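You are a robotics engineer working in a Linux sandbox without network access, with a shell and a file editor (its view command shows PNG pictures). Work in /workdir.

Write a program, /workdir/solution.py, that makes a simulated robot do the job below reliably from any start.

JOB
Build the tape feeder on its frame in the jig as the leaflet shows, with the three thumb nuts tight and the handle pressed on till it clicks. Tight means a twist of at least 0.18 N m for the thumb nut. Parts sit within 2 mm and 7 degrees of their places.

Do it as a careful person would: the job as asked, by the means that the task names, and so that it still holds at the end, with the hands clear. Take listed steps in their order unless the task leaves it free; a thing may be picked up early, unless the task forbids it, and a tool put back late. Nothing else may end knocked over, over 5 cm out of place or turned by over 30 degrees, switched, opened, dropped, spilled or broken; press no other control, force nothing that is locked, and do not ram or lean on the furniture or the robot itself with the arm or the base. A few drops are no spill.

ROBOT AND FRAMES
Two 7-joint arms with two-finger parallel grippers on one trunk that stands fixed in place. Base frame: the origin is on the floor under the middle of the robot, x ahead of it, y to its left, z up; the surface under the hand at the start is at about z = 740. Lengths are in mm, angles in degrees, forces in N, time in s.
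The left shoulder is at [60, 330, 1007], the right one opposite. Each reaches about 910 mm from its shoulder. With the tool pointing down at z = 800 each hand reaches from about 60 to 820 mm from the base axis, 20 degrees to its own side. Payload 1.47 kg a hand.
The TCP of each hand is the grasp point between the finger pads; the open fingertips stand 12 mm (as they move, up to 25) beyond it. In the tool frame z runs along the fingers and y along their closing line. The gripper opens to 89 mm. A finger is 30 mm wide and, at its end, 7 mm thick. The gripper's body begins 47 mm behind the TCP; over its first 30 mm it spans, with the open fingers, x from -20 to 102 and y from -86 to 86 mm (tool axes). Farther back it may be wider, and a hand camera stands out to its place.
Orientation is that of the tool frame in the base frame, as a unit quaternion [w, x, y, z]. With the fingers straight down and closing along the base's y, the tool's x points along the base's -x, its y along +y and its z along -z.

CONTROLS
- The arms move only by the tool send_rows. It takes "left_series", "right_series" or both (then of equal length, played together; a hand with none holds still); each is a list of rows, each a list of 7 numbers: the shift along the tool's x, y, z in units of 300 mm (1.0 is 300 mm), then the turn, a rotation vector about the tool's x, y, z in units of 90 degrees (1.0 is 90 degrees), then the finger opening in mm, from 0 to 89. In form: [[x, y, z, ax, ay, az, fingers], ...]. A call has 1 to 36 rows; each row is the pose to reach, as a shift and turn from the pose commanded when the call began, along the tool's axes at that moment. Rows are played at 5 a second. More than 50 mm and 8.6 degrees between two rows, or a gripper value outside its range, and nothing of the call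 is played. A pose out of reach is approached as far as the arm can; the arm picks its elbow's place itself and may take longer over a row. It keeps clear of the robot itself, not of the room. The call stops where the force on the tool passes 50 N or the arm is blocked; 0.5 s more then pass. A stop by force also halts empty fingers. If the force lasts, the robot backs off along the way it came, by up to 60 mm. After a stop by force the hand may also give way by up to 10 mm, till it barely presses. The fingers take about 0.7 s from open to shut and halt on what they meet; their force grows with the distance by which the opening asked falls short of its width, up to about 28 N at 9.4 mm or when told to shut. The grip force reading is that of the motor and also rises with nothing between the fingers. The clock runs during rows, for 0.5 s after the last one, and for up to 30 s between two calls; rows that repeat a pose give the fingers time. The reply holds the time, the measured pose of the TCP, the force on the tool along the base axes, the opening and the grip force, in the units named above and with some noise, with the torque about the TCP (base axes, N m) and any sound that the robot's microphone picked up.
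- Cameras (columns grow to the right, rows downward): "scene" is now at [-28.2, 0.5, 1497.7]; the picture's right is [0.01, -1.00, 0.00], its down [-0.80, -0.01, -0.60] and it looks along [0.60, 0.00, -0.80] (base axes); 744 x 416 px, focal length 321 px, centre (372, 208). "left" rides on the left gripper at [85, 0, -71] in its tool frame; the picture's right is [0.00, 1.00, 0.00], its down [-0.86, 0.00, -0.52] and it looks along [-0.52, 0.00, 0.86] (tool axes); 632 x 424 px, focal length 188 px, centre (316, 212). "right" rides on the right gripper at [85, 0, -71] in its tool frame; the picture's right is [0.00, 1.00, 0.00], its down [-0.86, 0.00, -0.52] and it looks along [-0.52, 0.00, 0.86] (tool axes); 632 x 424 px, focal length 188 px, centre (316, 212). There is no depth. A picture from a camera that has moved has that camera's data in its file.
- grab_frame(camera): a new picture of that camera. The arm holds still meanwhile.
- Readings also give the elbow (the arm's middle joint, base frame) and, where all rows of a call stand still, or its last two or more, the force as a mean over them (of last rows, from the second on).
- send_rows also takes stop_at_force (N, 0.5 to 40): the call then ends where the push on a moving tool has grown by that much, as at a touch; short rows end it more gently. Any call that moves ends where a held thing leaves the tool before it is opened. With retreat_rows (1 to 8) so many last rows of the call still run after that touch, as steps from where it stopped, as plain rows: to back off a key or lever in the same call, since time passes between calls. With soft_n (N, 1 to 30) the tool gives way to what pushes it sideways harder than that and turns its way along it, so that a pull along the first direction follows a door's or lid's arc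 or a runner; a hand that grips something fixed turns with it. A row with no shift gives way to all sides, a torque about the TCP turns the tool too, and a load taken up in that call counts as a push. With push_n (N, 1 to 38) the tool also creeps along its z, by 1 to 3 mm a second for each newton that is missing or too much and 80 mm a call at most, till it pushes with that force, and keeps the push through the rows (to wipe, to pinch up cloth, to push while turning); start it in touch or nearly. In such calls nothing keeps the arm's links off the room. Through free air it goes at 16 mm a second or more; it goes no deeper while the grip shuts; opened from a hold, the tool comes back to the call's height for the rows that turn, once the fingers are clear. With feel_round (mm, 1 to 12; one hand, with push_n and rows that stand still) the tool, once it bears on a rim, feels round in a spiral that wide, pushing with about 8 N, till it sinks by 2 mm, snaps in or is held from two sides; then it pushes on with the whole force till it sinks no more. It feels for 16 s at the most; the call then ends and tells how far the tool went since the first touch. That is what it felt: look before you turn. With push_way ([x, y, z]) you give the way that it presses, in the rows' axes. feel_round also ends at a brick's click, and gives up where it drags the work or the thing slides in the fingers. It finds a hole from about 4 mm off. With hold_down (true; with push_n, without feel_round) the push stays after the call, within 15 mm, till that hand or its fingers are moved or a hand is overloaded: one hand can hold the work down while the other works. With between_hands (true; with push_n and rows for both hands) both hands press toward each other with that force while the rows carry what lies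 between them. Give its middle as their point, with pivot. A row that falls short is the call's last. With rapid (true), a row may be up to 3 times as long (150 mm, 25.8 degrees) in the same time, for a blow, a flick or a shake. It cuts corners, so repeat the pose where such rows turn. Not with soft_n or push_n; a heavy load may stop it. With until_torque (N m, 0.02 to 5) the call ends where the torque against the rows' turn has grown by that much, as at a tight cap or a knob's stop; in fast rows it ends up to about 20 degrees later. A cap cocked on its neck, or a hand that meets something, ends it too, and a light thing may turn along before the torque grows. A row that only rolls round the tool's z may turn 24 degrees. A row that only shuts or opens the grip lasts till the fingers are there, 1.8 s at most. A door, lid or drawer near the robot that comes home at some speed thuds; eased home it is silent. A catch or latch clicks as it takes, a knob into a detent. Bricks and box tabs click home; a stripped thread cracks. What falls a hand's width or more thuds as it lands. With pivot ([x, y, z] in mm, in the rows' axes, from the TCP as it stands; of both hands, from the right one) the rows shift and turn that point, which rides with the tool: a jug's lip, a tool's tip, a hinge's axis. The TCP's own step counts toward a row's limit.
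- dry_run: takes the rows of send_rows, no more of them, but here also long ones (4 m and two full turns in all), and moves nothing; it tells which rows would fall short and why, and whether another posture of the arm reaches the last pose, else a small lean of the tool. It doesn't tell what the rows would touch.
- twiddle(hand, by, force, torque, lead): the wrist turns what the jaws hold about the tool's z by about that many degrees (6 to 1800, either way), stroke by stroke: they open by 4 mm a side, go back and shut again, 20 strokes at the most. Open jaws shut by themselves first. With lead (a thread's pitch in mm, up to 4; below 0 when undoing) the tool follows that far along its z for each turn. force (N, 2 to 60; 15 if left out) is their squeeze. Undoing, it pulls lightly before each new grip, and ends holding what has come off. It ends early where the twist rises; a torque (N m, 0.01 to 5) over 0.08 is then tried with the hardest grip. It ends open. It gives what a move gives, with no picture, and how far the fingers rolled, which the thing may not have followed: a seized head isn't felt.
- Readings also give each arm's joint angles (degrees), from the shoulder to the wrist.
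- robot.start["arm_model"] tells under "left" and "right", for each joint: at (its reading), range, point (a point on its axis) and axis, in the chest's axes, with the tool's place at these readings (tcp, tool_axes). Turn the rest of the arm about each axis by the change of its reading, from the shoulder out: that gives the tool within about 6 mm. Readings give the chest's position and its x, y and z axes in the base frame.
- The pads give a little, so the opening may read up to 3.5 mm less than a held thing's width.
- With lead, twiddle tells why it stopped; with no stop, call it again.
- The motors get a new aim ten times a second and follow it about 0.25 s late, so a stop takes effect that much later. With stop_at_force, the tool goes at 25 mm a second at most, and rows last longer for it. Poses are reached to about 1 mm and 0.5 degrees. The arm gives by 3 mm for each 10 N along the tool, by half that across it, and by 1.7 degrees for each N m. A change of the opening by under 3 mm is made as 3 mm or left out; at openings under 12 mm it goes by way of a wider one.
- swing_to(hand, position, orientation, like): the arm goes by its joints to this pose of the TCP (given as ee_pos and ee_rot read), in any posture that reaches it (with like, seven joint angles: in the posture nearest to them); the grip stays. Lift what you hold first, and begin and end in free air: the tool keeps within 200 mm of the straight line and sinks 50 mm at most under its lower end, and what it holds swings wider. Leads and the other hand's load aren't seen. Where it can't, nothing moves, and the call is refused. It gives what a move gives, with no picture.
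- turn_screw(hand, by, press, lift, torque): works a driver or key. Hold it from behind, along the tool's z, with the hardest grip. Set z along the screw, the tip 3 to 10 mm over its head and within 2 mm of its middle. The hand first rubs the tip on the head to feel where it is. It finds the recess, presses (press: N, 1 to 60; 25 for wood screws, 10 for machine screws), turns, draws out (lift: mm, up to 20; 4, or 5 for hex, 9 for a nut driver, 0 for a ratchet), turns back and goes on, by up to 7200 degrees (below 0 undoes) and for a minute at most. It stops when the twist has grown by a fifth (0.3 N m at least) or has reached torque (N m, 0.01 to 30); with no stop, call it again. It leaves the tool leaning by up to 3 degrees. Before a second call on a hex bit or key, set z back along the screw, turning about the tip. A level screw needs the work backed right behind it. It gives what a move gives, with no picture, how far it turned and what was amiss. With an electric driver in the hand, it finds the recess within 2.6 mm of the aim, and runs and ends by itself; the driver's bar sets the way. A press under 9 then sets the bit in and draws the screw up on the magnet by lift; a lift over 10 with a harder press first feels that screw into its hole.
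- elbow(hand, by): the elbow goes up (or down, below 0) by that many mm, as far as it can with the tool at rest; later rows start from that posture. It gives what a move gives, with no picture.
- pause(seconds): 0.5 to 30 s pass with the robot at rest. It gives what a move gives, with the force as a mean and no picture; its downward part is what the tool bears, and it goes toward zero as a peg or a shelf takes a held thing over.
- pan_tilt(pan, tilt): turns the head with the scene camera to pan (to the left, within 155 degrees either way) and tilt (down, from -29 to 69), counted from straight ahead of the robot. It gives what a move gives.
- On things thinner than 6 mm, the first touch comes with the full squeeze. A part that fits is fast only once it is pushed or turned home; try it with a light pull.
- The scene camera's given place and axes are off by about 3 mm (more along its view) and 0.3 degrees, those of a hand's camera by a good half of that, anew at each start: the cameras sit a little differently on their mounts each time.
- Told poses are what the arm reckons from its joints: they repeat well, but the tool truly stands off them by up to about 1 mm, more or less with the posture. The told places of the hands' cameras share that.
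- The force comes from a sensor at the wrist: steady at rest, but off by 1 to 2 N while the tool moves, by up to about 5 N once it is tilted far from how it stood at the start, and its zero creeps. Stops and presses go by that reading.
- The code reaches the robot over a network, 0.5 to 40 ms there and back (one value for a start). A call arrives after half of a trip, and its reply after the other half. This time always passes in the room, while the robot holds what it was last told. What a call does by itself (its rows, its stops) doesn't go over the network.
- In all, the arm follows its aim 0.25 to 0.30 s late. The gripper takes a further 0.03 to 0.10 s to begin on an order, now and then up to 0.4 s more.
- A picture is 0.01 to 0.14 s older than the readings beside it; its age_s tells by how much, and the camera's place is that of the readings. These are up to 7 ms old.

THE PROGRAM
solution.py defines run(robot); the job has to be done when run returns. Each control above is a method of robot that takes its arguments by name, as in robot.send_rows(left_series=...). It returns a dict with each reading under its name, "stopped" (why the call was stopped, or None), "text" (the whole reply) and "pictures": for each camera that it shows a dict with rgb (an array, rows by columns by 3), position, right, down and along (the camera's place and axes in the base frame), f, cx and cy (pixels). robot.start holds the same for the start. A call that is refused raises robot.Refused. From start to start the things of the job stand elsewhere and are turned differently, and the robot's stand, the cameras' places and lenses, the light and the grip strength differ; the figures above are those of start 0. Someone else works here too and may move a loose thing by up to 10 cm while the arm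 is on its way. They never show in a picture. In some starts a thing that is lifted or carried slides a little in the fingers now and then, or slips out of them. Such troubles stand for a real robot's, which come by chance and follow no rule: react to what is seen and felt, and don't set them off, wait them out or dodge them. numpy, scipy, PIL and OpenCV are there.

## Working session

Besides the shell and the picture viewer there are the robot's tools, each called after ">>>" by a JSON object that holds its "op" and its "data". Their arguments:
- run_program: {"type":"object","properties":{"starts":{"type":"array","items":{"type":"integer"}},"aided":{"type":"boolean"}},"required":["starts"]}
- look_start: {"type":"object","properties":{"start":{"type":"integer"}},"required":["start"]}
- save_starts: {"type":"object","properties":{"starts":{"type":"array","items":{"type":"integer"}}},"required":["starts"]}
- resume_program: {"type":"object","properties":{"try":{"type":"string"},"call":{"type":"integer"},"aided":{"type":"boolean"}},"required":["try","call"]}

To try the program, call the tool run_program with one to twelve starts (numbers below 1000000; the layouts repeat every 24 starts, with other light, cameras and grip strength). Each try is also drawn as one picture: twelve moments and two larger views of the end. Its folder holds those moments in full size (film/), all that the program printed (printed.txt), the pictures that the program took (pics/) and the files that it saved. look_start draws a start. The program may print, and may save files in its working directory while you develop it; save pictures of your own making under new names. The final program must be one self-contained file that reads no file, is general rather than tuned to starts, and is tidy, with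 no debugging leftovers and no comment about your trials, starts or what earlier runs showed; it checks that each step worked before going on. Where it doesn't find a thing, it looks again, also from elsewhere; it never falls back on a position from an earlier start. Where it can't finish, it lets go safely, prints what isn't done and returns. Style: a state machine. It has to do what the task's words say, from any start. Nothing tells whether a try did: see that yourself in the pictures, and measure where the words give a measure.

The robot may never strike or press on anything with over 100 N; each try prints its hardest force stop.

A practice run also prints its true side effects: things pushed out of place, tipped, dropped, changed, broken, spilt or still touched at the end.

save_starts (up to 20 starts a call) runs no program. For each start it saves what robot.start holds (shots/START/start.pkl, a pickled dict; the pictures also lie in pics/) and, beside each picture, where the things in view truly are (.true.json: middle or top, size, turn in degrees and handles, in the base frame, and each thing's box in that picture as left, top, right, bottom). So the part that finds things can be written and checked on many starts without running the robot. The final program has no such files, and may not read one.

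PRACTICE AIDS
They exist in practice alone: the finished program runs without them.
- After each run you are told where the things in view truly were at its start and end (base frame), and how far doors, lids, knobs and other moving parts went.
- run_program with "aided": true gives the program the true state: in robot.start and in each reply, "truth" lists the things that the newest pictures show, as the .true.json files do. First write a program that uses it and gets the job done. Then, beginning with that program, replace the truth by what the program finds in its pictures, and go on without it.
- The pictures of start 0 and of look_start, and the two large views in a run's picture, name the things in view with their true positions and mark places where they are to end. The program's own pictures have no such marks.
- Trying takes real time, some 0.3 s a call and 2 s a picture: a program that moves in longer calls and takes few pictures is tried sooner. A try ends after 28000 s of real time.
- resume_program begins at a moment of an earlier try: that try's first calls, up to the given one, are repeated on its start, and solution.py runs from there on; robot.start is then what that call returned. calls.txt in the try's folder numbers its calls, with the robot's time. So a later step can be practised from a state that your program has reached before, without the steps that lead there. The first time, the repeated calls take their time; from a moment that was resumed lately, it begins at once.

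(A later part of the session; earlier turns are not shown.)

```bash
cd /workdir && wc -l src/* && cat src/00_head.py src/10_models.py
```

```text
  223 src/00_head.py
  174 src/10_models.py
  273 src/20_vision.py
  131 src/25_fallen.py
  160 src/30_arm.py
  164 src/40_plan.py
  558 src/50_job.py
 1683 total
"""Builds the tape feeder on its frame, in the order of the leaflet.

Lengths are in mm, angles in degrees, forces in N. A pose is a 4 x 4 matrix. A stance is a hand's
[x, y, z, yaw, tilt]: its TCP, its turn about the vertical and its lean about the closing line.
The hand's own axes have z up along the fingers, y along the closing line and the camera at -x.
"""
import itertools
import math
from contextlib import suppress
from dataclasses import dataclass, replace
from enum import Enum, auto
from functools import cache, cached_property, partial

import cv2
import numpy as np
from scipy.optimize import least_squares
from scipy.spatial.transform import Rotation

BENCH_Z = 740.0


# ---------------------------------------------------------------- geometry

def pose_of(x, y, z, yaw=0.0, tilt=0.0):
    c, s = math.cos(math.radians(yaw)), math.sin(math.radians(yaw))
    ct, st = math.cos(math.radians(tilt)), math.sin(math.radians(tilt))
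    return np.array([[c * ct, -s, c * st, x], [s * ct, c, s * st, y], [-st, 0, ct, z], [0, 0, 0, 1]])


def twist(values):
    """The pose of a shift (three values) and a rotation vector (three more)."""
    pose = np.eye(4)
    pose[:3, :3] = cv2.Rodrigues(np.radians(np.asarray(values[3:], float)))[0]
    pose[:3, 3] = values[:3]
    return pose


def twist_of(pose):
    return np.r_[pose[:3, 3], Rotation.from_matrix(pose[:3, :3]).as_rotvec(degrees=True)]


def inverse(pose):
    return np.linalg.inv(pose)


def apply(pose, points):
    return np.asarray(points, float) @ pose[:3, :3].T + pose[:3, 3]


def yaw_of(pose):
    return math.degrees(math.atan2(-pose[0, 1], pose[1, 1]))


def tilt_of(pose):
    return math.degrees(math.atan2(-pose[2, 0], pose[2, 2]))


def lean_of(pose):
    return math.degrees(math.acos(np.clip(pose[2, 2], -1, 1)))


def wrap(angle, period=360.0):
    return (angle + period / 2) % period - period / 2


def apart(a, b):
    """The level distance between two poses."""
    return float(np.linalg.norm(a[:2, 3] - b[:2, 3]))


@dataclass
class Prism:
    """An upright convex prism; without height it is a mark on a face.

    `edges` tells which of its edges show in pictures: t(op), b(ottom), s(ides).
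    """
    outline: np.ndarray
    low: float
    high: float
    edges: str = "t"


def disc(x, y, radius, low, high, edges="t", sides=None):
    count = sides or int(np.clip(2.4 * radius, 12, 48))
    angles = np.arange(count) * 2 * np.pi / count
    reach = radius / math.cos(math.pi / count)
    corners = np.stack([x + reach * np.sin(angles), y - reach * np.cos(angles)], 1)
    return Prism(corners, low, high, edges)


def block(x, y, length, width, low, high, edges="t"):
    corners = np.array([[-1, -1], [1, -1], [1, 1], [-1, 1]]) * [length / 2, width / 2] + [x, y]
    return Prism(corners, low, high, edges)


def ring(x, y, radius, z):
    return disc(x, y, radius, z, z)


class Shape:
    """A thing made of prisms: tells its visible edges, what it hides and how near points are."""

    def __init__(self, *prisms, spacing=2.5):
        self.prisms, self.firsts = prisms, []
        planes, samples, wire = [], [], []
        for prism in prisms:
            sides = np.roll(prism.outline, -1, 0) - prism.outline
            lengths = np.linalg.norm(sides, axis=1)
            ways = np.c_[sides / lengths[:, None], np.zeros(len(sides))]
            normals = np.cross(ways, [0, 0, 1])
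            if prism.high > prism.low:
                self.firsts.append(len(planes))
                planes += [[*n, -n[:2] @ p] for n, p in zip(normals, prism.outline)]
                planes += [[0, 0, 1, -prism.high], [0, 0, -1, prism.low]]
            for i, corner in enumerate(prism.outline):
                wire += [[*(corner + f * sides[i]), z] for z in {prism.low, prism.high}
                         for f in (0, *self._spread(lengths[i], 4.0))]
                for key, z in (("t", prism.high), ("b", prism.low)):
                    if key in prism.edges:
                        samples += [[[*(corner + f * sides[i]), z], ways[i], ways[i], -ways[i]]
                                    for f in self._spread(lengths[i], spacing)]
                if "s" in prism.edges:
                    height = prism.high - prism.low
                    samples += [[[*corner, prism.low + f * height], [0, 0, 1], normals[i - 1], normals[i]]
                                for f in self._spread(height, spacing)]
        self.planes = np.array(planes, float)
        self.samples = np.array(samples, float).reshape(-1, 4, 3)
        self.wire = np.array(wire)
        self.box = self.wire.min(0), self.wire.max(0)
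        self.radius = float(np.linalg.norm(self.wire[:, :2], axis=1).max())

    @staticmethod
    def _spread(length, spacing):
        count = max(1, round(length / spacing))
        return (np.arange(count) + 0.5) / count

    @cached_property
    def all_round(self):
        """The same shape with all of its edges, for seeing it from any side."""
        return Shape(*(replace(prism, edges="tbs" if prism.high > prism.low + 3 else "tb")
                       if prism.high > prism.low + 1.5 else prism for prism in self.prisms))

    @cached_property
    def filling(self):
        """Points that fill the shape evenly."""
        points = np.random.default_rng(0).uniform(*self.box, (8000, 3))
        return points[self.distance(points) < 0]

    @cached_property
    def middle(self):
        return self.filling.mean(0)

    @cached_property
    def aspects(self):
        """Ways to look at the shape, and for each of them some points on the edges seen and their directions."""
        sights = Rotation.random(300, 0).apply([0, 0, 1])
        seen = [np.stack(self.edges(self.middle + 200 * sight), 1) for sight in sights]
        return sights, np.array([edges[np.linspace(0, len(edges) - 1, 56).astype(int)] for edges in seen])

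    @cached_property
    def usual_count(self):
        """How many points on its edges show, on the average."""
        return np.mean([len(self.edges(self.middle + 200 * sight)[0]) for sight in self.aspects[0][:40]])

    def encloses(self, points, margin):
        return ((points > self.box[0] - margin) & (points < self.box[1] + margin)).all(-1)

    def distance(self, points):
        """How far each point is outside the shape, at the least; below zero inside."""
        depth = points @ self.planes[:, :3].T + self.planes[:, 3]
        return np.maximum.reduceat(depth, self.firsts, axis=1).min(1)

    def hides(self, points, eye):
        depth = points @ self.planes[:, :3].T + self.planes[:, 3] + 0.1
        slope = (eye - points) @ self.planes[:, :3].T
        slope[slope == 0] = 1e-9
        crossing = -depth / slope
        enter = np.maximum.reduceat(np.where(slope < 0, crossing, 0), self.firsts, axis=1)
        leave = np.minimum.reduceat(np.where(slope > 0, crossing, 1), self.firsts, axis=1)
        return (np.maximum(enter, 0) < np.minimum(leave, 1)).any(1)

    def edges(self, eye):
        """Points on the edges that show from `eye`, and the edges' directions there."""
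        points, ways, before, after = self.samples.transpose(1, 0, 2)
        sight = eye - points
        outline = (sight * before).sum(1) * (sight * after).sum(1) <= 0
        points, ways = points[outline], ways[outline]
        shown = ~self.hides(points, eye)
        return points[shown], ways[shown]


@dataclass(eq=False)
class Body:
    shape: Shape
    pose: np.ndarray
    clear: bool = False

    @property
    def wire(self):
        return apply(self.pose, self.shape.wire)

    @property
    def lowest(self):
        return float(self.wire[:, 2].min())

    @property
    def reach(self):
        """How far the body extends from its origin, seen from above, at the most."""
        return self.shape.radius + self.shape.box[1][2] * np.linalg.norm(self.pose[:2, 2])

    def hides(self, points, eye):
        back = inverse(self.pose)
        return self.shape.hides(apply(back, points), apply(back, eye))

    def gap(self, other, within=25.0):
        """The room between two bodies, as far as it is under `within`."""
        gap = within
        for one, two in ((self, other), (other, self)):
            points = apply(inverse(one.pose) @ two.pose, two.shape.wire)
            near = one.shape.encloses(points, within)
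            if near.any():
                gap = min(gap, float(one.shape.distance(points[near]).min()))
        return gap


# ---------------------------------------------------------------- the feeder

@dataclass(frozen=True)
class Grip:
    """Where the fingers take a part, in the part's axes."""
    width: float
    depth: float                # the height of the fingertips over the part's base
    yaw: float = 0.0            # 0: closing along the part's y
    x: float = 0.0
    slides: tuple = (0, -5, 5)  # where the middle of upright pads may lie, across the closing line
    cost: float = 0.0
    spare: float = 6.0          # how far the fingers open to let go


@dataclass(eq=False)
class Kind:
    name: str
    shape: Shape
    paint: str                  # the colour by which it is found ...
    patch: tuple                # ... and the x, y, z and breadth of that colour
    period: float = 0.0         # the turn after which it looks the same; 0 if it is round
    grips: tuple = ()
    least: float = 0.66         # the share of its edges that must show in a picture
    clear: bool = False
    other_paints: tuple = ()    # the colours that show when it has fallen over

    @property
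    def play(self):
        """How far its turn between flat pads is in doubt: only a long part shows it better than they set it."""
        return 1.0 if self.shape.radius > 100 else 0.05

    @cached_property
    def painted(self):
        """Points in the coloured portion of the part."""
        x, y, z, _ = self.patch
        if self.clear:
            return np.array([[x + a, y + b, z] for a in range(-40, 41, 5) for b in (-3, 3)])
        return self.shape.filling[:40]

    def alike(self, one, two, shift, turn):
        """Whether two poses of the part are all one, to within that shift and turn."""
        change = inverse(one) @ two
        return np.linalg.norm(change[:3, 3]) < shift and lean_of(change) < turn \
            and (not self.period or abs(wrap(yaw_of(change), self.period)) < turn)


def bore(height, x=0, y=0):
    return [ring(x, y, 2.5, z) for z in (0, height)]


def wheel(radius, height, *more):
    return Shape(disc(0, 0, radius, 0, height, "tbs"), *bore(height), *more, spacing=2.0)


def gear(radius, height):
    return Shape(disc(0, 0, radius, 0, 5, "tb"), disc(0, 0, 7.7, 5, height, "s"), *bore(height))


def pin(x, y, top, shoulder=0.0, radius=2.2):
    foot = [disc(x, y, 4.5, 0, shoulder, "tbs")] if shoulder else []
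    return [*foot, disc(x, y, radius, shoulder, top - 1.5, "s"), disc(x, y, radius, shoulder, top, "")]


def standoff(x, y):
    post = disc(x, y, 4.76, 0, STANDOFF_TOP, "tbs", sides=6)
    return [post, disc(x, y, 2.5, STANDOFF_TOP, STUD_TOP - 1.5, "s"), disc(x, y, 2.5, 0, STUD_TOP, "")]


PLATE_Z = BENCH_Z + 11.7        # the frame's axes: x along it, z up from the top of its plate
STANDOFF_TOP, STUD_TOP = 21.7, 33.3
STUDS = ((-141, -32), (39, 32), (143, 1))

FRAME = Kind("frame", Shape(
    block(0, 0, 310, 102, -3.7, 0), block(176, 25, 42, 32, -3.7, 0), block(176, 24.7, 21, 4.8, 0, 14, "tbs"),
    block(3, -47.6, 296, 5, 0, 21.3, "tbs"), block(-16, 48.4, 154, 5, 0, 21.3, "tbs"),
    *pin(-72.8, -14.7, 21), *pin(-102.4, -9.5, 21, 5), *pin(-123, 15, 21, 10.5),
    *pin(-38.6, 5.3, 15), *pin(-38.6, -34.7, 15), *pin(-2, -3, 12, 4.7), *pin(56, -31, 12, 4.7),
    *pin(-61, 27, 21), *pin(-9, 29, 21), *pin(97, -25, 21), *pin(87, 25, 21), *pin(116.5, 25, 21),
    *pin(137, -17, 8, radius=1.3), *pin(137, -33, 8, radius=1.3),
    *(prism for stud in STUDS for prism in standoff(*stud)), spacing=4.0), "grey", (20.5, 0, 0, 90), 360,
    least=0.4)
JIG = Shape(
    block(20.5, 0, 371, 125, -11.7, -3.7, "tb"), block(-160, -20, 10, 30, -3.7, 1.5), block(200.5, 24.5, 7, 25, -3.7, 1.5),
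    *(block(x, y, 30, 10, -3.7, 1.5) for x, y in ((-34, 56.5), (104.5, 56.5), (-88, -56.5), (102, -56.5))),
    *(disc(x, y, 4.2, -3.7, -1) for x in (-155, 195) for y in (-53.5, 53.5)), spacing=4.0)

WHITE_GEAR = Kind("white gear", gear(21.2, 20.5), "white", (0, 0, 5, 30), 0, (Grip(14.7, 7.5),))
YELLOW_GEAR = Kind("yellow gear", gear(22.0, 14), "yellow", (0, 0, 5, 30), 0, (Grip(14.7, 6.3),))
SPROCKET = Kind("sprocket wheel", Shape(disc(0, 0, 23.2, 0, 10), *bore(10), ring(0, 0, 5, 10), ring(0, 0, 8.85, 10)),
                "grey", (0, 0, 10, 33), grips=(Grip(46.7, 2.0),), other_paints=("yellow",))
STEPPER = Kind("stepper drive", Shape(
    block(0, 0, 27.5, 27.5, 5, 21, "tbs"), block(0, 0, 14.2, 12, 21, 21),
    *(disc(6, y, 5.2, 0, 8) for y in (-20, 20)), *bore(8, 6, -20), *bore(8, 6, 20), disc(0, 0, 5.8, 0, 5, ""),
    spacing=2.0), "grey", (0, 0, 21, 22), 360, (Grip(27.5, 10.0, x=-6, slides=(-7.5,)), Grip(27.5, 9.0, 90, cost=1)),
    other_paints=("yellow",))
CARD = Kind("control card", Shape(
    block(0, 0, 70, 40, 0, 1.8), block(-2, 0, 26, 14, 1.8, 12.5, "tbs"), block(-2, 0, 20.6, 7.7, 12.5, 12.5),
    block(21.9, 6.9, 11, 11, 1.8, 2.8), block(-24.6, -9, 7.9, 5.9, 1.8, 2.8), spacing=2.0),
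    "white", (-2, 0, 11, 15), 360, (Grip(14.0, 3.8, x=-2, slides=(0,)), Grip(26.0, 4.5, 90, -2, cost=1.5)),
    other_paints=("grey", "deep green"))
ROLLER = Kind("guide roller", wheel(7, 20.5), "orange", (0, 0, 14, 12), grips=(Grip(14.1, 4.0),))
LEVER = Kind("latch lever", Shape(
    disc(-37, 0, 8, 0, 14, "tbs"), *bore(14, -37), block(-1, 0, 60, 12, 0, 14, "tb"),
    block(36.7, 0, 16, 20, 0, 18.3, "tbs"), spacing=2.0), "red", (0, 0, 12, 24), 360,
    (Grip(12.0, 4.0, x=-15, slides=(0,), spare=3.3), Grip(12.0, 3.0, x=10, slides=(0,), cost=1)), 0.62)
PEEL_WHEEL = Kind("peel wheel", wheel(18, 17, ring(0, 0, 5.9, 17), ring(0, 0, 12.9, 17)), "blue",
                  (0, 0, 14, 27), grips=(Grip(36.0, 3.5),))
PINCH_WHEEL = Kind("pinch wheel", wheel(11, 17), "purple", (0, 0, 14, 18), grips=(Grip(22.1, 3.5),))
COVER = Kind("side cover", Shape(
    block(0, 0, 306, 100, 0, 3), block(0, 0, 60, 14, 3, 17, "tbs"), block(0, -39, 90, 12.2, 3, 3),
    Prism(np.array([[-145, 39], [-128.7, 32], [-128.7, 46]]), 3, 3), *(ring(*stud, 6.4, 3) for stud in STUDS)),
    "yellow", (0, -39, 3, 27), 360, (Grip(14.1, 5.0, slides=(0,)), Grip(60.0, 5.0, 90, cost=1)), 0.36, True)
NUT = Kind("thumb nut", Shape(
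    disc(0, 0, 12.6, 3.5, 14, "tbs"), disc(0, 0, 7, 0, 3.5, ""), ring(0, 0, 5, 14), *bore(14),
    spacing=2.0), "dark", (0, 0, 12, 21), grips=(Grip(25.6, 4.0, slides=(0,), spare=12),))
HANDLE = Kind("handle", Shape(block(0, 0, 38, 22, 0, 25.7, "tbs"), block(0, 0, 22, 5.5, 0, 0), spacing=2.0),
              "blue", (0, 0, 20, 24), 180, (Grip(22.1, 7.0, slides=(0,)), Grip(38.0, 7.0, 90, cost=1)), 0.72)


@dataclass(eq=False)
class Step:
    """A part and its seat in the frame's axes; `entry` is how far over the seat it meets its pins."""
    kind: Kind
    seat: np.ndarray
    entry: float


LEAFLET = (
    Step(WHITE_GEAR, pose_of(-72.8, -14.7, 0), 21),
    Step(YELLOW_GEAR, pose_of(-102.4, -9.5, 5), 16),
    Step(SPROCKET, pose_of(-123, 15, 10.5), 10.5),
    Step(STEPPER, pose_of(-44.6, -14.7, 0), 15),
    Step(CARD, pose_of(27, -17, 4.7), 7.3),
    Step(ROLLER, pose_of(-61, 27, 0), 21),
    Step(ROLLER, pose_of(-9, 29, 0), 21),
    Step(LEVER, pose_of(134, -25, 0), 21),
    Step(PINCH_WHEEL, pose_of(116.5, 25, 0), 21),
    Step(PEEL_WHEEL, pose_of(87, 25, 0), 21),
    Step(COVER, pose_of(0, 0, STANDOFF_TOP), STUD_TOP - STANDOFF_TOP),
    *(Step(NUT, pose_of(*stud, STANDOFF_TOP + 3), STUD_TOP - STANDOFF_TOP - 3) for stud in STUDS),
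    Step(HANDLE, pose_of(176, 24.7, 0), 14),
)


class Thing(Body):
    """A part where it is thought to be; `fallen` if it does not stand upright on the bench or its seat."""

    def __init__(self, kind, pose, fallen=False):
        super().__init__(kind.shape.all_round if fallen else kind.shape, pose, kind.clear)
        self.kind, self.fallen, self.score = kind, fallen, 0.0


# ---------------------------------------------------------------- the hand

def finger_reach(opening):
    """How far the fingertips stand beyond the TCP."""
    return float(np.interp(opening, (0, 15, 25, 35, 45, 55, 70, 89),
                           (24.5, 25.2, 25.1, 24.5, 23.4, 21.8, 18.5, 12.2)))


@cache
def hand_shape(opening, spare=0.0, whole=True):
    """The room of fingers that open by `spare` more, and of the body; if whole, with camera and wrist."""
    tip, inner = -finger_reach(opening), opening / 2
    prisms = [block(-6, 0, 60, 116, 47, 140, "")]
    for side in (-1, 1):
        for length, thickness, low, high in ((30, 6.5, 0, 42), (19, 12, 10, 42), (34, 40, 38, 47 - tip)):
            thickness += spare / 2
            prisms.append(block(0, side * (inner + thickness / 2), length, thickness, tip + low, tip + high, ""))
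    if whole:
        prisms += [block(-72, 0, 76, 56, 47, 110, ""), disc(0, 0, 55, 120, 300, "", sides=8)]
    return Shape(*prisms)
```

```bash
cd /workdir && cat src/20_vision.py
```

```text
# ---------------------------------------------------------------- pictures

ON_BENCH = (15, 15, 0.01, 0.01, 0.01, 15)       # how far a fit may stray: three shifts, three turns
FAR_REACHES = (3, 3, 2, 2, 1.5, 1.5)             # how many pixels off an edge is sought, round by round
HUES = {"red": (0, 14), "orange": (24, 13), "yellow": (49, 13), "blue": (214, 20), "purple": (268, 25)}


def ramp(values, none, full):
    return np.clip((values - none) / (full - none), 0, 1)


def sample(image, pixels, blend=cv2.INTER_LINEAR):
    """The image's values at an array of rows of pixel places."""
    return cv2.remap(image, pixels.astype(np.float32), None, blend)


class Grid:
    """The bench top as an array of cells, with x along its first index."""
    PITCH = 3.0
    cells = np.stack(np.meshgrid(np.arange(220, 1040, PITCH), np.arange(-660, 661, PITCH), indexing="ij"), 2)

    @staticmethod
    @cache
    def points(z):
        return np.dstack([Grid.cells, np.full(Grid.cells.shape[:2], z)])

    @staticmethod
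    def outside(body, margin):
        points = apply(inverse(body.pose), Grid.points(BENCH_Z + 5))
        near = body.shape.encloses(points, margin)
        near[near] = body.shape.distance(points[near]) <= margin
        return ~near


class View:
    """A picture with its camera's pose, and the hand that is in the way."""

    def __init__(self, picture, mount=np.eye(4), hand=None, screens=()):
        self.told = np.eye(4)
        self.told[:3] = np.array([picture[key] for key in ("right", "down", "along", "position")]).T
        self.told[:3, :3] = Rotation.from_matrix(self.told[:3, :3]).as_matrix()
        self.pose, self.hand, self.screens = self.told @ mount, hand, screens
        self.focal, self.centre = picture["f"], np.array([picture["cx"], picture["cy"]]) - 0.5
        self.rgb = picture["rgb"].astype(np.float32)
        self.paints = {}

    @property
    def eye(self):
        return self.pose[:3, 3]

    def project(self, points):
        local = (points - self.eye) @ self.pose[:3, :3]
        return self.centre + self.focal * local[..., :2] / np.maximum(local[..., 2:], 1.0)

    def shows(self, points, screens=()):
        pixels = self.project(points)
        shown = ((pixels > 4) & (pixels < np.array(self.rgb.shape[1::-1]) - 5)).all(1)
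        for screen in (self.hand, *screens):
            if screen and shown.any():
                shown[shown] = ~screen.hides(points[shown], self.eye)
        return shown

    def bench_mask(self, bench):
        """For each pixel, 1 if it looks at the bench, past the hand and the screens."""
        rows, columns = self.rgb.shape[:2]
        pixels = np.stack(np.meshgrid(np.arange(2, columns, 4), np.arange(2, rows, 4)), 2)
        rays = np.dstack([pixels - self.centre, np.full(pixels.shape[:2], self.focal)]) @ self.pose[:3, :3].T
        points = self.eye + rays * (BENCH_Z - self.eye[2]) / np.minimum(rays[..., 2:], -1)
        mask = sample(bench.astype(np.float32), ((points[..., :2] - Grid.cells[0, 0]) / Grid.PITCH)[..., ::-1])
        mask *= self.shows(points.reshape(-1, 3), self.screens).reshape(mask.shape)
        return cv2.resize(cv2.erode(mask, np.ones((3, 3))), (columns, rows))

    def shows_well(self, point, radius):
        """Whether all round a point on the bench shows from close by and not too aslant."""
        offset = point - self.eye
        around = point + (radius + 12) * np.array([[1, 0, 0], [-1, 0, 0], [0, 1, 0], [0, -1, 0], [0, 0, 0]])
        return np.linalg.norm(offset[:2]) < -offset[2] and self.shows(around, self.screens).all()

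    def outline(self, body, screens=()):
        """The visible points on a body's edges, their pixels, and the edges' normals in the picture."""
        points, ways = body.shape.edges(apply(inverse(body.pose), self.eye))
        points, ways = apply(body.pose, points), ways @ body.pose[:3, :3].T
        pixels = self.project(points)
        along = self.project(points + 0.1 * ways) - pixels
        length = np.linalg.norm(along, axis=1)
        keep = self.shows(points, screens) & (length > 0.02)
        return points[keep], pixels[keep], along[keep, ::-1] * [-1, 1] / length[keep, None]

    def edge_offsets(self, pixels, normals, reach):
        """Looks for an edge along each normal; tells how far off and how strong it is."""
        steps = np.arange(-reach - 1, reach + 1.01, 0.25)
        lines = pixels[:, None] + steps[:, None] * normals[:, None]
        aside = 0.7 * normals[:, None, ::-1] * [-1, 1]
        profile = sum(sample(self.rgb, lines + k * aside, cv2.INTER_CUBIC) for k in range(-2, 3)) / 5
        slope = np.linalg.norm(profile[:, 4:] - profile[:, :-4], axis=2)
        before, here, after, steps = slope[:, :-2], slope[:, 1:-1], slope[:, 2:], steps[3:-3]
        merit = ((here >= before) & (here >= after)) * np.sqrt(here) * np.exp(-0.5 * (steps / (0.8 * reach)) ** 2)
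        best = np.arange(len(pixels)), merit.argmax(1)
        bend = np.minimum(before[best] - 2 * here[best] + after[best], -1e-6)
        offsets = steps[best[1]] + 0.25 * np.clip(0.5 * (before[best] - after[best]) / bend, -1, 1)
        return offsets, here[best] * (merit[best] > 0)

    def hits(self, body, screens=()):
        """For each visible point on a body's edges, how surely the picture has an edge there."""
        _, pixels, normals = self.outline(body, screens)
        if len(pixels) < 8:
            return np.zeros(0)
        offsets, strength = self.edge_offsets(pixels, normals, 1.5)
        return ramp(strength, 6, 14) * ramp(abs(offsets), 1.3, 0.7)

    @cached_property
    def grain(self):
        """For each pixel, how clear an edge it lies on, by twice the angle of the edge's normal."""
        soft = cv2.GaussianBlur(self.rgb, (0, 0), 0.7)
        across, down = (cv2.Sobel(soft, -1, *order) / 8 for order in ((1, 0), (0, 1)))
        tensor = np.stack([(across ** 2 - down ** 2).sum(2), 2 * (across * down).sum(2)], 2)
        return cv2.GaussianBlur(tensor / (np.linalg.norm(tensor, axis=2, keepdims=True) + 40), (0, 0), 0.7)

    @cached_property
    def trust(self):
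        """How well each cell of the bench shows: best from close by and straight above."""
        points = Grid.points(BENCH_Z + 10)
        pixels, height = self.project(points), self.eye[2] - BENCH_Z
        last_row = self.project(self.hand.wire)[:, 1].min()
        slant = np.linalg.norm(Grid.cells - self.eye[:2], axis=2) / height
        shown = ((pixels > 3) & (pixels < [self.rgb.shape[1] - 4, last_row])).all(2) & (slant < 1.5)
        for screen in self.screens:
            shown[shown] = ~screen.hides(points[shown], self.eye)
        inside = cv2.distanceTransform(shown.astype(np.uint8), cv2.DIST_L2, 3) * Grid.PITCH
        return (ramp(inside, 0, 45) ** 3 / (height * (1 + slant ** 2)) ** 2).astype(np.float32)

    def onto_bench(self, image, z):
        return sample(image, self.project(Grid.points(z)))

    def paint(self, name):
        """For each pixel, how well it has that colour."""
        if name not in self.paints:
            hue, saturation, value = cv2.split(cv2.cvtColor(self.rgb, cv2.COLOR_RGB2HSV))
            green = ramp((self.rgb[..., 1] - self.rgb[..., 0]) / (value + 20), 0.06, 0.14)
            green *= ramp(abs(hue - 150), 50, 40)
            level = value / np.median(value[green > 0.5]) if (green > 0.5).any() else value / 120
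            grey = (1 - green) * ramp(saturation * value / (value + 30), 0.3, 0.2)
            self.paints.update(green=green, grey=grey, white=grey * ramp(level, 1.0, 1.3),
                               dark=grey * ramp(level, 1.0, 0.7))
            usual = np.median(saturation[green > 0.5]) if (green > 0.5).any() else 0.45
            self.paints["deep green"] = green * ramp(saturation - usual, 0.1, 0.22)
            for colour, (middle, breadth) in HUES.items():
                self.paints[colour] = ramp(abs(wrap(hue - middle)), breadth + 3, breadth - 3) \
                    * ramp(saturation, 0.2, 0.35) * ramp(level, 0.35, 0.6)
        return self.paints[name]


def refine(body, views, spread=ON_BENCH, axes=None, screens=(), reaches=(3, 2, 1.5, 1.5)):
    """Moves a body till its edges lie on those in the pictures; tells the share of them that do.

    `spread` is how far it is likely to be off, along and about `axes` (its own, if none are given).
    """
    start, axes = body.pose, body.pose if axes is None else axes
    back, firmness = inverse(axes), 1 / np.square(spread)
    shift = np.zeros(6)
    for reach in reaches:
        matrix, pull = np.diag(firmness), -firmness * shift
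        for view in views:
            points, pixels, normals = view.outline(body, screens)
            if len(points) < 8:
                continue
            offsets, strength = view.edge_offsets(pixels, normals, reach)
            slopes = np.stack([((view.project(points + 0.1 * axis) - pixels) * normals).sum(1) * 10
                               for axis in axes[:3, :3].T], 1)
            rows = np.c_[slopes, np.radians(np.cross(apply(back, points), slopes))]
            weights = 3 * ramp(strength, 6, 30) / (1 + (offsets / (0.3 * reach)) ** 2)
            matrix, pull = matrix + rows.T @ (rows * weights[:, None]), pull + rows.T @ (weights * offsets)
        shift = shift + np.linalg.solve(matrix, pull)
        body.pose = axes @ twist(shift) @ back @ start
    hits = np.concatenate([[], *(view.hits(body, screens) for view in views)])
    return hits.sum() / max(len(hits), 25)


def match(kind, view, spot, radius, yaws=None, z=BENCH_Z, spread=ON_BENCH):
    """The thing of that kind which fits the picture best with its patch near `spot`."""
    if yaws is None:
        yaws = np.arange(0, kind.period or 1, np.clip(180 / kind.shape.radius, 3, 10))
    pitch = 1.2 * np.linalg.norm(view.eye - [*spot, z]) / view.focal
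    span = np.arange(-radius, radius + pitch, pitch)
    shifts = np.array([[a, b, 0] for a in span for b in span if math.hypot(a, b) <= radius])
    trials = []
    for yaw in yaws:
        pose = pose_of(*spot, z, yaw) @ pose_of(-kind.patch[0], -kind.patch[1], 0)
        points, _, normals = view.outline(Body(kind.shape, pose))
        if len(points) >= 8:
            stride = 1 + len(points) // 160
            points, (across, down) = points[::stride], normals[::stride].T
            grain = sample(view.grain, view.project(points + shifts[:, None]))
            merit = np.maximum(grain[..., 0] * (across ** 2 - down ** 2) + grain[..., 1] * 2 * across * down, 0)
            merit = merit.sum(1) / max(len(points), 25)
            trials.append((merit.max(), yaw, pose_of(*shifts[merit.argmax()]) @ pose))
    things, tried = [], []
    for _, yaw, pose in sorted(trials, key=lambda trial: -trial[0]):
        if len(tried) < 3 and all(abs(wrap(yaw - other, kind.period)) > 25 for other in tried):
            tried.append(yaw)
            things.append(Thing(kind, pose))
            things[-1].score = refine(things[-1], [view], spread)
    return max(things, key=lambda thing: thing.score, default=None)


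def detect(kind, views, area):
    """The things within `area` that look like that kind, the likeliest first."""
    z, breadth = BENCH_Z + kind.patch[2], round(kind.patch[3] / Grid.PITCH) | 1
    trust = np.array([view.trust for view in views])
    paint = sum(view.trust * view.onto_bench(view.paint(kind.paint), z) for view in views)
    paint *= area / (trust.sum(0) + 1e-9)
    heat = cv2.GaussianBlur(paint, (0, 0), breadth / 3) - 0.5 * cv2.blur(paint, (3 * breadth,) * 2)
    things = []
    for _ in range(6 if kind.clear else 16):
        cell = np.unravel_index(heat.argmax(), heat.shape)
        if heat[cell] < 0.2:
            break
        spot, view = Grid.cells[cell], views[trust[:, cell[0], cell[1]].argmax()]
        heat[np.linalg.norm(Grid.cells - spot, axis=2) < 0.7 * kind.patch[3] + 6] = 0
        thing = match(kind, view, spot, 5 + 0.1 * kind.shape.radius + 0.1 * kind.patch[3])
        if thing and thing.score > kind.least:
            things.append(thing)
    return sorted(things, key=lambda thing: -thing.score)


def read_bench(view):
    """From the scene camera: the middle and yaw of the jig, the leaflet on its stand, and the bench's cells."""
    green = (view.onto_bench(view.paint("green"), BENCH_Z + 4) > 0.4).astype(np.uint8)
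    _, labels, sizes, _ = cv2.connectedComponentsWithStats(cv2.medianBlur(green, 3))
    bare = (labels == np.argmax(np.r_[0, sizes[1:, cv2.CC_STAT_AREA]])).astype(np.uint8)
    large = cv2.morphologyEx(cv2.medianBlur(1 - bare, 7), cv2.MORPH_OPEN, np.ones((21, 21)))
    count, labels = cv2.connectedComponents(large)
    jigs, leaflet = [], None
    for label in range(1, count):
        cells = Grid.cells[labels == label]
        middle, sides, yaw = cv2.minAreaRect(cells.astype(np.float32))
        misfit = np.linalg.norm(np.sort(sides)[::-1] - (JIG.box[1] - JIG.box[0])[:2])
        if abs(middle[1]) < 400 and (labels[-1] == label).sum() * Grid.PITCH > 250:
            leaflet = fit_leaflet(cells)
        elif misfit < 90:
            jigs.append((misfit, pose_of(*middle, PLATE_Z, yaw + 90 * (sides[0] < sides[1]))))
    top = cv2.fillConvexPoly(np.zeros_like(bare), cv2.convexHull(cv2.findNonZero(bare)), 1)
    return min(jigs, key=lambda jig: jig[0], default=(0, None))[1], leaflet, cv2.erode(top, np.ones((7, 7))) > 0


def fit_leaflet(cells):
    """A wall that leans back from the near edge of the cells which the leaflet hides."""
    columns = np.unique(cells[:, 1])
    front = np.array([cells[cells[:, 1] == y, 0].min() for y in columns])
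    on_edge = abs(columns - np.median(columns)) < 120
    for _ in range(3):
        slope, offset = np.polyfit(columns[on_edge], front[on_edge], 1)
        on_edge = abs(front - slope * columns - offset) < 20
    ends = columns[on_edge][[0, -1]]
    pose = pose_of(slope * ends.mean() + offset - 4, ends.mean(), BENCH_Z, -math.degrees(math.atan(slope)), 26)
    return Body(Shape(block(150, 0, 300, np.ptp(ends) + 20, 0, 310, "")), pose)


def calibrate(sightings, frame):
    """A camera's true place on its mount, and the frame's pose, from (view, frame as seen in it) pairs."""
    def misfit(values):
        mount, pose = twist(values[:6]), frame @ pose_of(*values[6:])
        errors = [values[:6] / (2, 2, 2, 0.3, 0.3, 0.3), [(pose[2, 3] - PLATE_Z) / 0.1]]
        for view, seen in sightings:
            middle = apply(inverse(seen), view.hand.pose[:3, 3])[0]
            marks = [[middle + a, b, 0] for a in (-60, 60) for b in (-45, 45)]
            errors += list(apply(view.told @ mount @ inverse(view.pose) @ seen, marks) - apply(pose, marks))
        return np.concatenate(errors)

    values = least_squares(misfit, np.zeros(10), loss="soft_l1").x
    return twist(values[:6]), frame @ pose_of(*values[6:])
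```

```bash
cd /workdir && cat src/25_fallen.py; cat dev/t17.py; cat dev/drop.py; cat dev/hook.py; cat mk.sh
```

```text
# ---------------------------------------------------------------- finding a part that has fallen

QUARTER_TURNS = Rotation.create_group("O")
HALF_TURNS = Rotation.create_group("D2")[1:]


class Clues:
    """What a view shows of a part's colours, and of edges that no known body accounts for."""

    def __init__(self, view, kind, known, bench):
        self.view, self.kind = view, kind
        unknown = view.bench_mask(bench)
        bare = unknown.copy()
        for body in known:
            for pixel in np.rint(view.outline(body)[1]).astype(int):
                cv2.circle(unknown, pixel.tolist(), 3, 0, -1)
            if body.shape.radius < 60 and view.shows(body.pose[None, :3, 3]).all():
                cv2.fillConvexPoly(bare, cv2.convexHull(view.project(body.wire).astype(np.int32)), 0)
        edges = view.grain * unknown[..., None]
        paint = np.max([view.paint(name) for name in (kind.paint, *kind.other_paints)], 0)
        self.edges = 0.6 * edges + cv2.GaussianBlur(edges, (0, 0), 3)
        self.paint = cv2.GaussianBlur(paint, (0, 0), 1.5)
        self.hint = cv2.GaussianBlur(np.linalg.norm(edges, axis=2) * bare, (0, 0), 10) * cv2.blur(paint * bare, (9, 9))

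    def covers(self, points):
        near = np.linalg.norm(points - self.view.eye, axis=1) < 2.2 * (self.view.eye[2] - BENCH_Z)
        return near & self.view.shows(points, self.view.screens)

    def merits(self, middles, turns):
        """How well the part fits with its middle at each of those places, turned in each of those ways."""
        view, shape = self.view, self.kind.shape.all_round
        sights, aspects = shape.aspects
        aspect = aspects[(turns.inv().apply(view.eye - middles) @ sights.T).argmax(1)]
        axes = turns.as_matrix().transpose(0, 2, 1)
        pixels, ahead, inner = (view.project((points - shape.middle) @ axes + middles[:, None])
                                for points in (aspect[:, :, 0], aspect.sum(2), self.kind.painted))
        across, down = np.moveaxis(ahead - pixels, 2, 0)
        grain = sample(self.edges, pixels)
        agreement = grain[..., 0] * (down ** 2 - across ** 2) - grain[..., 1] * 2 * across * down
        edges = (np.maximum(agreement, 0) / (across ** 2 + down ** 2 + 0.1)).mean(1)
        return edges + 0.5 * sample(self.paint, inner).mean(1)


class Hunt:
    """A search in several views for a part that may lie in any way, on the bench or on what stands there."""

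    def __init__(self, kind, views, known, bench):
        self.kind, self.shape, self.known = kind, kind.shape.all_round, known
        self.clues = [Clues(view, kind, known, bench) for view in views]
        self.random = np.random.default_rng(0)

    def covered(self, points):
        return np.array([clue.covers(points) for clue in self.clues])

    def rate(self, middles, turns, covered):
        merits = np.zeros(len(middles))
        for clue, covers in zip(self.clues, covered):
            if covers.any():
                merits[covers] += clue.merits(middles[covers], turns[covers])
        return merits / (covered.sum(0) + 0.5)

    def scatter(self, cells, count=16000):
        """Draws middles and turns at random: mostly where the clues point, and often lying flat."""
        random = self.random
        places = np.dstack([random.choice(cells, (400, 200)), BENCH_Z + 62 * random.random((400, 200)) ** 1.5])
        hints = np.array([sample(clue.hint, clue.view.project(places)).ravel() for clue in self.clues])
        places = places.reshape(-1, 3)
        covered = self.covered(places)
        odds = np.exp(3 * (covered * np.log(hints + 1e-3)).sum(0) / np.maximum(covered.sum(0), 1))
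        odds = odds * covered.sum(0).clip(0, 3) + 1e-15
        middles = random.choice(places, count, p=odds / odds.sum())
        leans = random.normal(0, 1, (count, 3)) * random.choice((0.05, 0.15 if self.kind.clear else 0.8), (count, 1))
        turns = Rotation.from_euler("z", random.uniform(0, 360, (count, 1)), degrees=True) * Rotation.from_rotvec(leans)
        if not self.kind.clear:
            turns = turns * QUARTER_TURNS[random.integers(24, size=count)]
        return middles + turns.apply(self.shape.middle - self.kind.painted.mean(0)), turns

    def climb(self, middles, turns, stages):
        """Improves the best poses by random steps; each stage tells how many, how often and how far."""
        covered = self.covered(middles)
        merits = self.rate(middles, turns, covered)
        for count, rounds, stride in stages:
            best = np.argsort(-merits)[:count]
            middles, turns, merits, covered = middles[best], turns[best], merits[best], covered[:, best]
            for _ in range(rounds):
                shifts, swings = self.random.normal(0, stride, (2, len(best), 3)) * self.random.random((2, len(best), 1))
                moved, turned = middles + shifts, Rotation.from_rotvec(1.5 * swings / self.shape.radius) * turns
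                trial = self.rate(moved, turned, covered)
                better = trial > merits
                middles[better], merits[better] = moved[better], trial[better]
                turns = Rotation.from_quat(np.where(better[:, None], turned.as_quat(), turns.as_quat()))
        poses = []
        for index in np.argsort(-merits):
            pose = twist([*middles[index], *turns[index].as_rotvec(degrees=True)]) @ pose_of(*-self.shape.middle)
            if len(poses) < 8 and not any(self.kind.alike(pose, other, 5, 20) for other in poses):
                poses.append(pose)
        return poses

    def turned(self, poses, turns):
        """Those poses, each turned about the part's middle in each of those ways."""
        middle = pose_of(*self.shape.middle)
        return np.array([pose @ middle @ twist([0, 0, 0, *turn]) @ inverse(middle)
                         for pose in poses for turn in turns.as_rotvec(degrees=True)])

    def split(self, poses):
        return poses[:, :3] @ np.r_[self.shape.middle, 1], Rotation.from_matrix(poses[:, :3, :3])

    def judge(self, pose):
        """Fits the part to the views from that pose; its score tells of edges, colour and footing."""
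        thing = Thing(self.kind, pose, fallen=True)
        covered = self.covered(apply(pose, [self.shape.middle]))
        views = [clue.view for clue, covers in zip(self.clues, covered) if covers[0]]
        screens = [body for body in self.known if not body.clear]
        refine(thing, views, (5, 5, 5, 12, 12, 12), screens=screens, reaches=FAR_REACHES)
        hits = np.concatenate([[], *(view.hits(thing, screens) for view in views)])
        evidence = (hits - 0.4).sum() / (self.shape.usual_count * (len(views) + 0.5))
        merit = self.rate(*self.split(thing.pose[None]), covered)[0]
        footing = min(thing.lowest - BENCH_Z, *(thing.gap(body) for body in self.known))
        thing.score = 2 * evidence + merit + 0.02 * thing.pose[2, 2] - 0.1 * max(0, abs(footing) - 2)
        thing.parts = evidence, merit, footing, hits.mean() if len(hits) else 0
        return thing

    def run(self, cells, guesses=()):
        """The things that the part may be, over those cells, the likeliest first."""
        poses = self.climb(*self.scatter(cells), ((2000, 8, 4.0), (500, 20, 2.0), (150, 30, 1.0)))
        poses += self.climb(*self.split(self.turned(poses, QUARTER_TURNS)), ((200, 25, 2.0), (60, 30, 1.0)))
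        things = sorted(map(self.judge, (*guesses, *poses)), key=lambda thing: -thing.score)
        things += map(self.judge, self.turned([thing.pose for thing in things[:2]], HALF_TURNS))
        return sorted(things, key=lambda thing: -thing.score)
from sk import *
L=pickle.load(open('runs/024_start64/log.pkl','rb'))
S=[i for i,l in enumerate(L) if l[0]=='survey']; _,T=true_things(64); F=Thing(FRAME,L[S[0]][5]['frame'])
_,views,known,cells,seat,bench=seek_case(L,S[0],12)
for t in [T[i] for i in (0,2,3,4,9,10,12,14)]:
    t0=time.time(); R=Hunt(t.kind,views,known+[o for o in T if o is not t],bench).run(Grid.cells[bench])
    print(t.kind.name,f'{time.time()-t0:.0f}s',[(round(apart(r.pose,t.pose)),round(lean_of(r.pose)),round(float(r.score),2)) for r in R[:1]+[r for r in R if lean_of(r.pose)>30][:1]+[r for r in R if apart(r.pose,t.pose)>40][:1]],np.round(R[0].parts,2))


def PREPARE(job):
    rng=np.random.default_rng(int(abs(job.arms[0].pose[0,3]*1000+job.robot.start['pictures']['scene']['f']*977))%100000); done=set(); play=Arm.play
    chosen=set(rng.choice(np.arange(1,16),DROPS,replace=False).tolist())
    def p(arm,stances,**o):
        n=len(job.todo)
        if job.robot.state=='carry' and n in chosen and n not in done and len(stances)>5 and not o and arm is job.arm:
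            done.add(n)
            near=[i for i,s in enumerate(stances) if i>1 and FRAME.shape.encloses(apply(inverse(job.frame.pose),[*s[:2],760]),8)]
            k=rng.choice(near[:-1]) if len(near)>2 and rng.random()<0.5 else rng.integers(2,len(stances)-1)
            if rng.random()<WILD and not job.part.clear and stances[k][0]<720 and not (near and k>=near[0]):
                play(arm,stances[:k+1]); job.robot.state='x'; s0=arm.stance.copy(); s=raised(s0,25); s[3]=arm.bearing(s)+180+(90 if s[3]>arm.bearing(s)+180 else -90)
                s1=s.copy(); s1[4]=rng.choice([45,60,75]); arm.move(s,s1); arm.fingers(arm.width+8); arm.move(raised(s,10)); arm.fingers(0); job.robot.state='carry'
            else:
                st=list(stances[:k+1])+[stances[min(k+1,len(stances)-1)]]; rows=arm.rows(st)
                for r in rows[arm.side+'_series'][-3:]: r[6]=min(89.,arm.width+7)
                arm.read(job.robot.send_rows(**rows)); arm.resync(); arm.fingers(0)
            raise Setback('TEST DROP')
        return play(arm,stances,**o)
    Arm.play=p


# ======== development only
import pickle, traceback
_LOG=[]; _OUT=open('trace.txt','w')
def _t(*a): print(*a,file=_OUT,flush=True)
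def _f(v,n=1): return '['+' '.join(f'{x:.{n}f}' for x in np.ravel(v))+']'
def _six(p): return _f(np.r_[p[:3,3],Rotation.from_matrix(p[:3,:3]).as_rotvec(degrees=True)],2)
class _Robot:
    def __init__(s,r): s.r=r; s.start=r.start; s.Refused=r.Refused; s.n=0; s.job=None; s.time=0; s.truth=None
    def __getattr__(s,name):
        def call(**kw):
            rep=getattr(s.r,name)(**kw); s.n+=1; s.time=rep.get('time_s',s.time)
            if name=='grab_frame':
                a=[a for a in s.job.arms if a.side==kw['camera']]
                _LOG.append((s.state,kw['camera'],a[0].pose if a else None,a[0].width if a else None,rep['pictures'][kw['camera']],dict(n=s.n,step=len(LEAFLET)-len(s.job.todo),held=s.job.held,mount=a[0].mount if a else None,frame=s.job.frame.pose if s.job.frame else None,truth=rep.get('truth'),spot=s.job.spot,loose=[(t.kind.name,t.pose) for t in s.job.loose if t is not s.job.part])))
                s.truth=rep.get('truth')
                _t(f'  {s.n} pic {len(_LOG)-1} {kw["camera"]}')
            else:
                side=kw.get('hand') or ('left' if 'left_series' in kw else 'right')
                o={k:v for k,v in kw.items() if 'series' not in k}; rows=kw.get(side+'_series',[])
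                known=[k for k in rep if not k.startswith(('left_','right_','left j','right j','stopped','stopped in')) and k not in('stopped','text','time_s','truth','pictures','chest position','chest axes','head pan, tilt')]
                if name=='twiddle': _t('   TEXT',[l[:400] for l in rep['text'].split('\n') if not l.startswith(('left_','right_','chest','head','time','left j','right j'))])
                if side+'_ee_pos' in rep: _t(f'  {s.n} t{s.time:.0f} {name if name!="send_rows" else len(rows)} {side[0]} {o or ""} p{_f(rep[side+"_ee_pos"])} F{_f(rep[side+"_force"])} T{_f(rep[side+"_wrist_torque"],2)} w{rep[side+"_gripper_width"]}/{rep[side+"_grip_force"]} j7 {rep[side+"_joint angles"][6]}',('TOUCH' if 'changed by as much' in (rep['stopped'] or '') else 'TORQUE' if 'torque grew' in (rep['stopped'] or '') else (rep['stopped'] or '')[:260]),name!='elbow' and {k:rep[k] for k in known} or '')
            return rep
        return call
_LAST=[None,0]; _refine=refine; _locate=Hunt.run; _JOB=[]
def refine(body,*a,**k):
    r=_refine(body,*a,**k); _LAST[:]=body,r; return r
def locate(self,*a,**k):
    T=_locate(self,*a,**k); kind=self.kind
    _t('  located',' ; '.join(f'{_f(apply(t.pose,(t.shape.box[0]+t.shape.box[1])/2),0)} lean{lean_of(t.pose):.0f} s{t.score:.2f}' for t in T[:2]),_f(T[0].parts,2))
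    tr=getattr(_JOB[0].robot,'truth',None)
    if tr:
        tr=[t for t in (tr['things'] if isinstance(tr,dict) else tr) if kind.name in t['name']]
        if tr: t=min(tr,key=lambda t:np.linalg.norm(np.array(t['centre'][:2])-T[0].pose[:2,3])); _t('  TRUE',_f(t['centre'],0),t.get('tilt'))
    return T
Hunt.run=locate
def _wrap(name):
    f=getattr(Job,name)
    def g(self,*a,**k):
        if name.upper() in State.__members__:
            self.robot.state=name; _t(name.upper(),self.step.kind.name if self.todo else '')
        before=self.held
        try: r=f(self,*a,**k)
        except Setback as e:
            if name.upper() in State.__members__: _t('  !! SETBACK',str(e)[:110],f'(last fit {_LAST[1]:.2f} z{_LAST[0].pose[2,3]:.1f})')
            raise
        if name=='choose': t=self.transfer; _t('  plan',t.arm.side,f'cost {t.cost:.1f} w{t.grip.width}',_f(t.pick),_f(t.drop),'part',_f(self.part.pose[:2,3]),f'{yaw_of(self.part.pose):.1f} score {self.part.score:.2f}')
        if name=='survey': _t('  found',[(t.kind.name[:5],*map(round,t.pose[:2,3]),round(float(t.score),2)) for t in self.loose])
        if name=='find_frame': _t('  mount',_six(a[0].mount),'frame',_six(self.frame.pose))
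        if name=='grasp': _t('  held',_six(self.held),f'score {self.part.score:.2f} moved',_six(inverse(self.transfer.start)@self.part.pose))
        if name=='track': _t('  track',_f(self.held[:3,3]-self.gripped[:3,3],1),_f(twist_of(self.held@inverse(self.gripped))[3:],1),f'score {self.part.score:.2f}')
        if name=='seat_in': _t('  seat',_six(inverse(self.seat)@r))
        if name=='free_sweep': _t('  sweep',_f(r))
        if name=='stance_for': _t('  goal',_f(r,2))
        if name=='check': _t('  checked',_six(inverse(self.fitted[-1].pose)@_LAST[0].pose),f'score {_LAST[1]:.2f}')
        return r
    setattr(Job,name,g)
for _n in [s.name.lower() for s in State if s is not State.END]+['choose','find_frame','track','seat_in','stance_for','free_sweep']: _wrap(_n)
def run(robot):
    r=_Robot(robot); job=r.job=Job(r); _JOB.append(job)
    try:
        if 'PREPARE' in globals(): PREPARE(job)
        job.run()
    except Exception: _t(traceback.format_exc()); raise
    finally:
        pickle.dump(_LOG,open('log.pkl','wb')); K=[l for l in _LOG if l[0]=='seek' or l[1]=='scene']
        for i in range(0,len(K),45): pickle.dump(K[i:i+45],open(f'seek{i//45}.pkl','wb'))
cat src/[0-8]*.py dev/hook.py "$@" > solution.py && python -c "import ast;ast.parse(open('solution.py').read())"
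```

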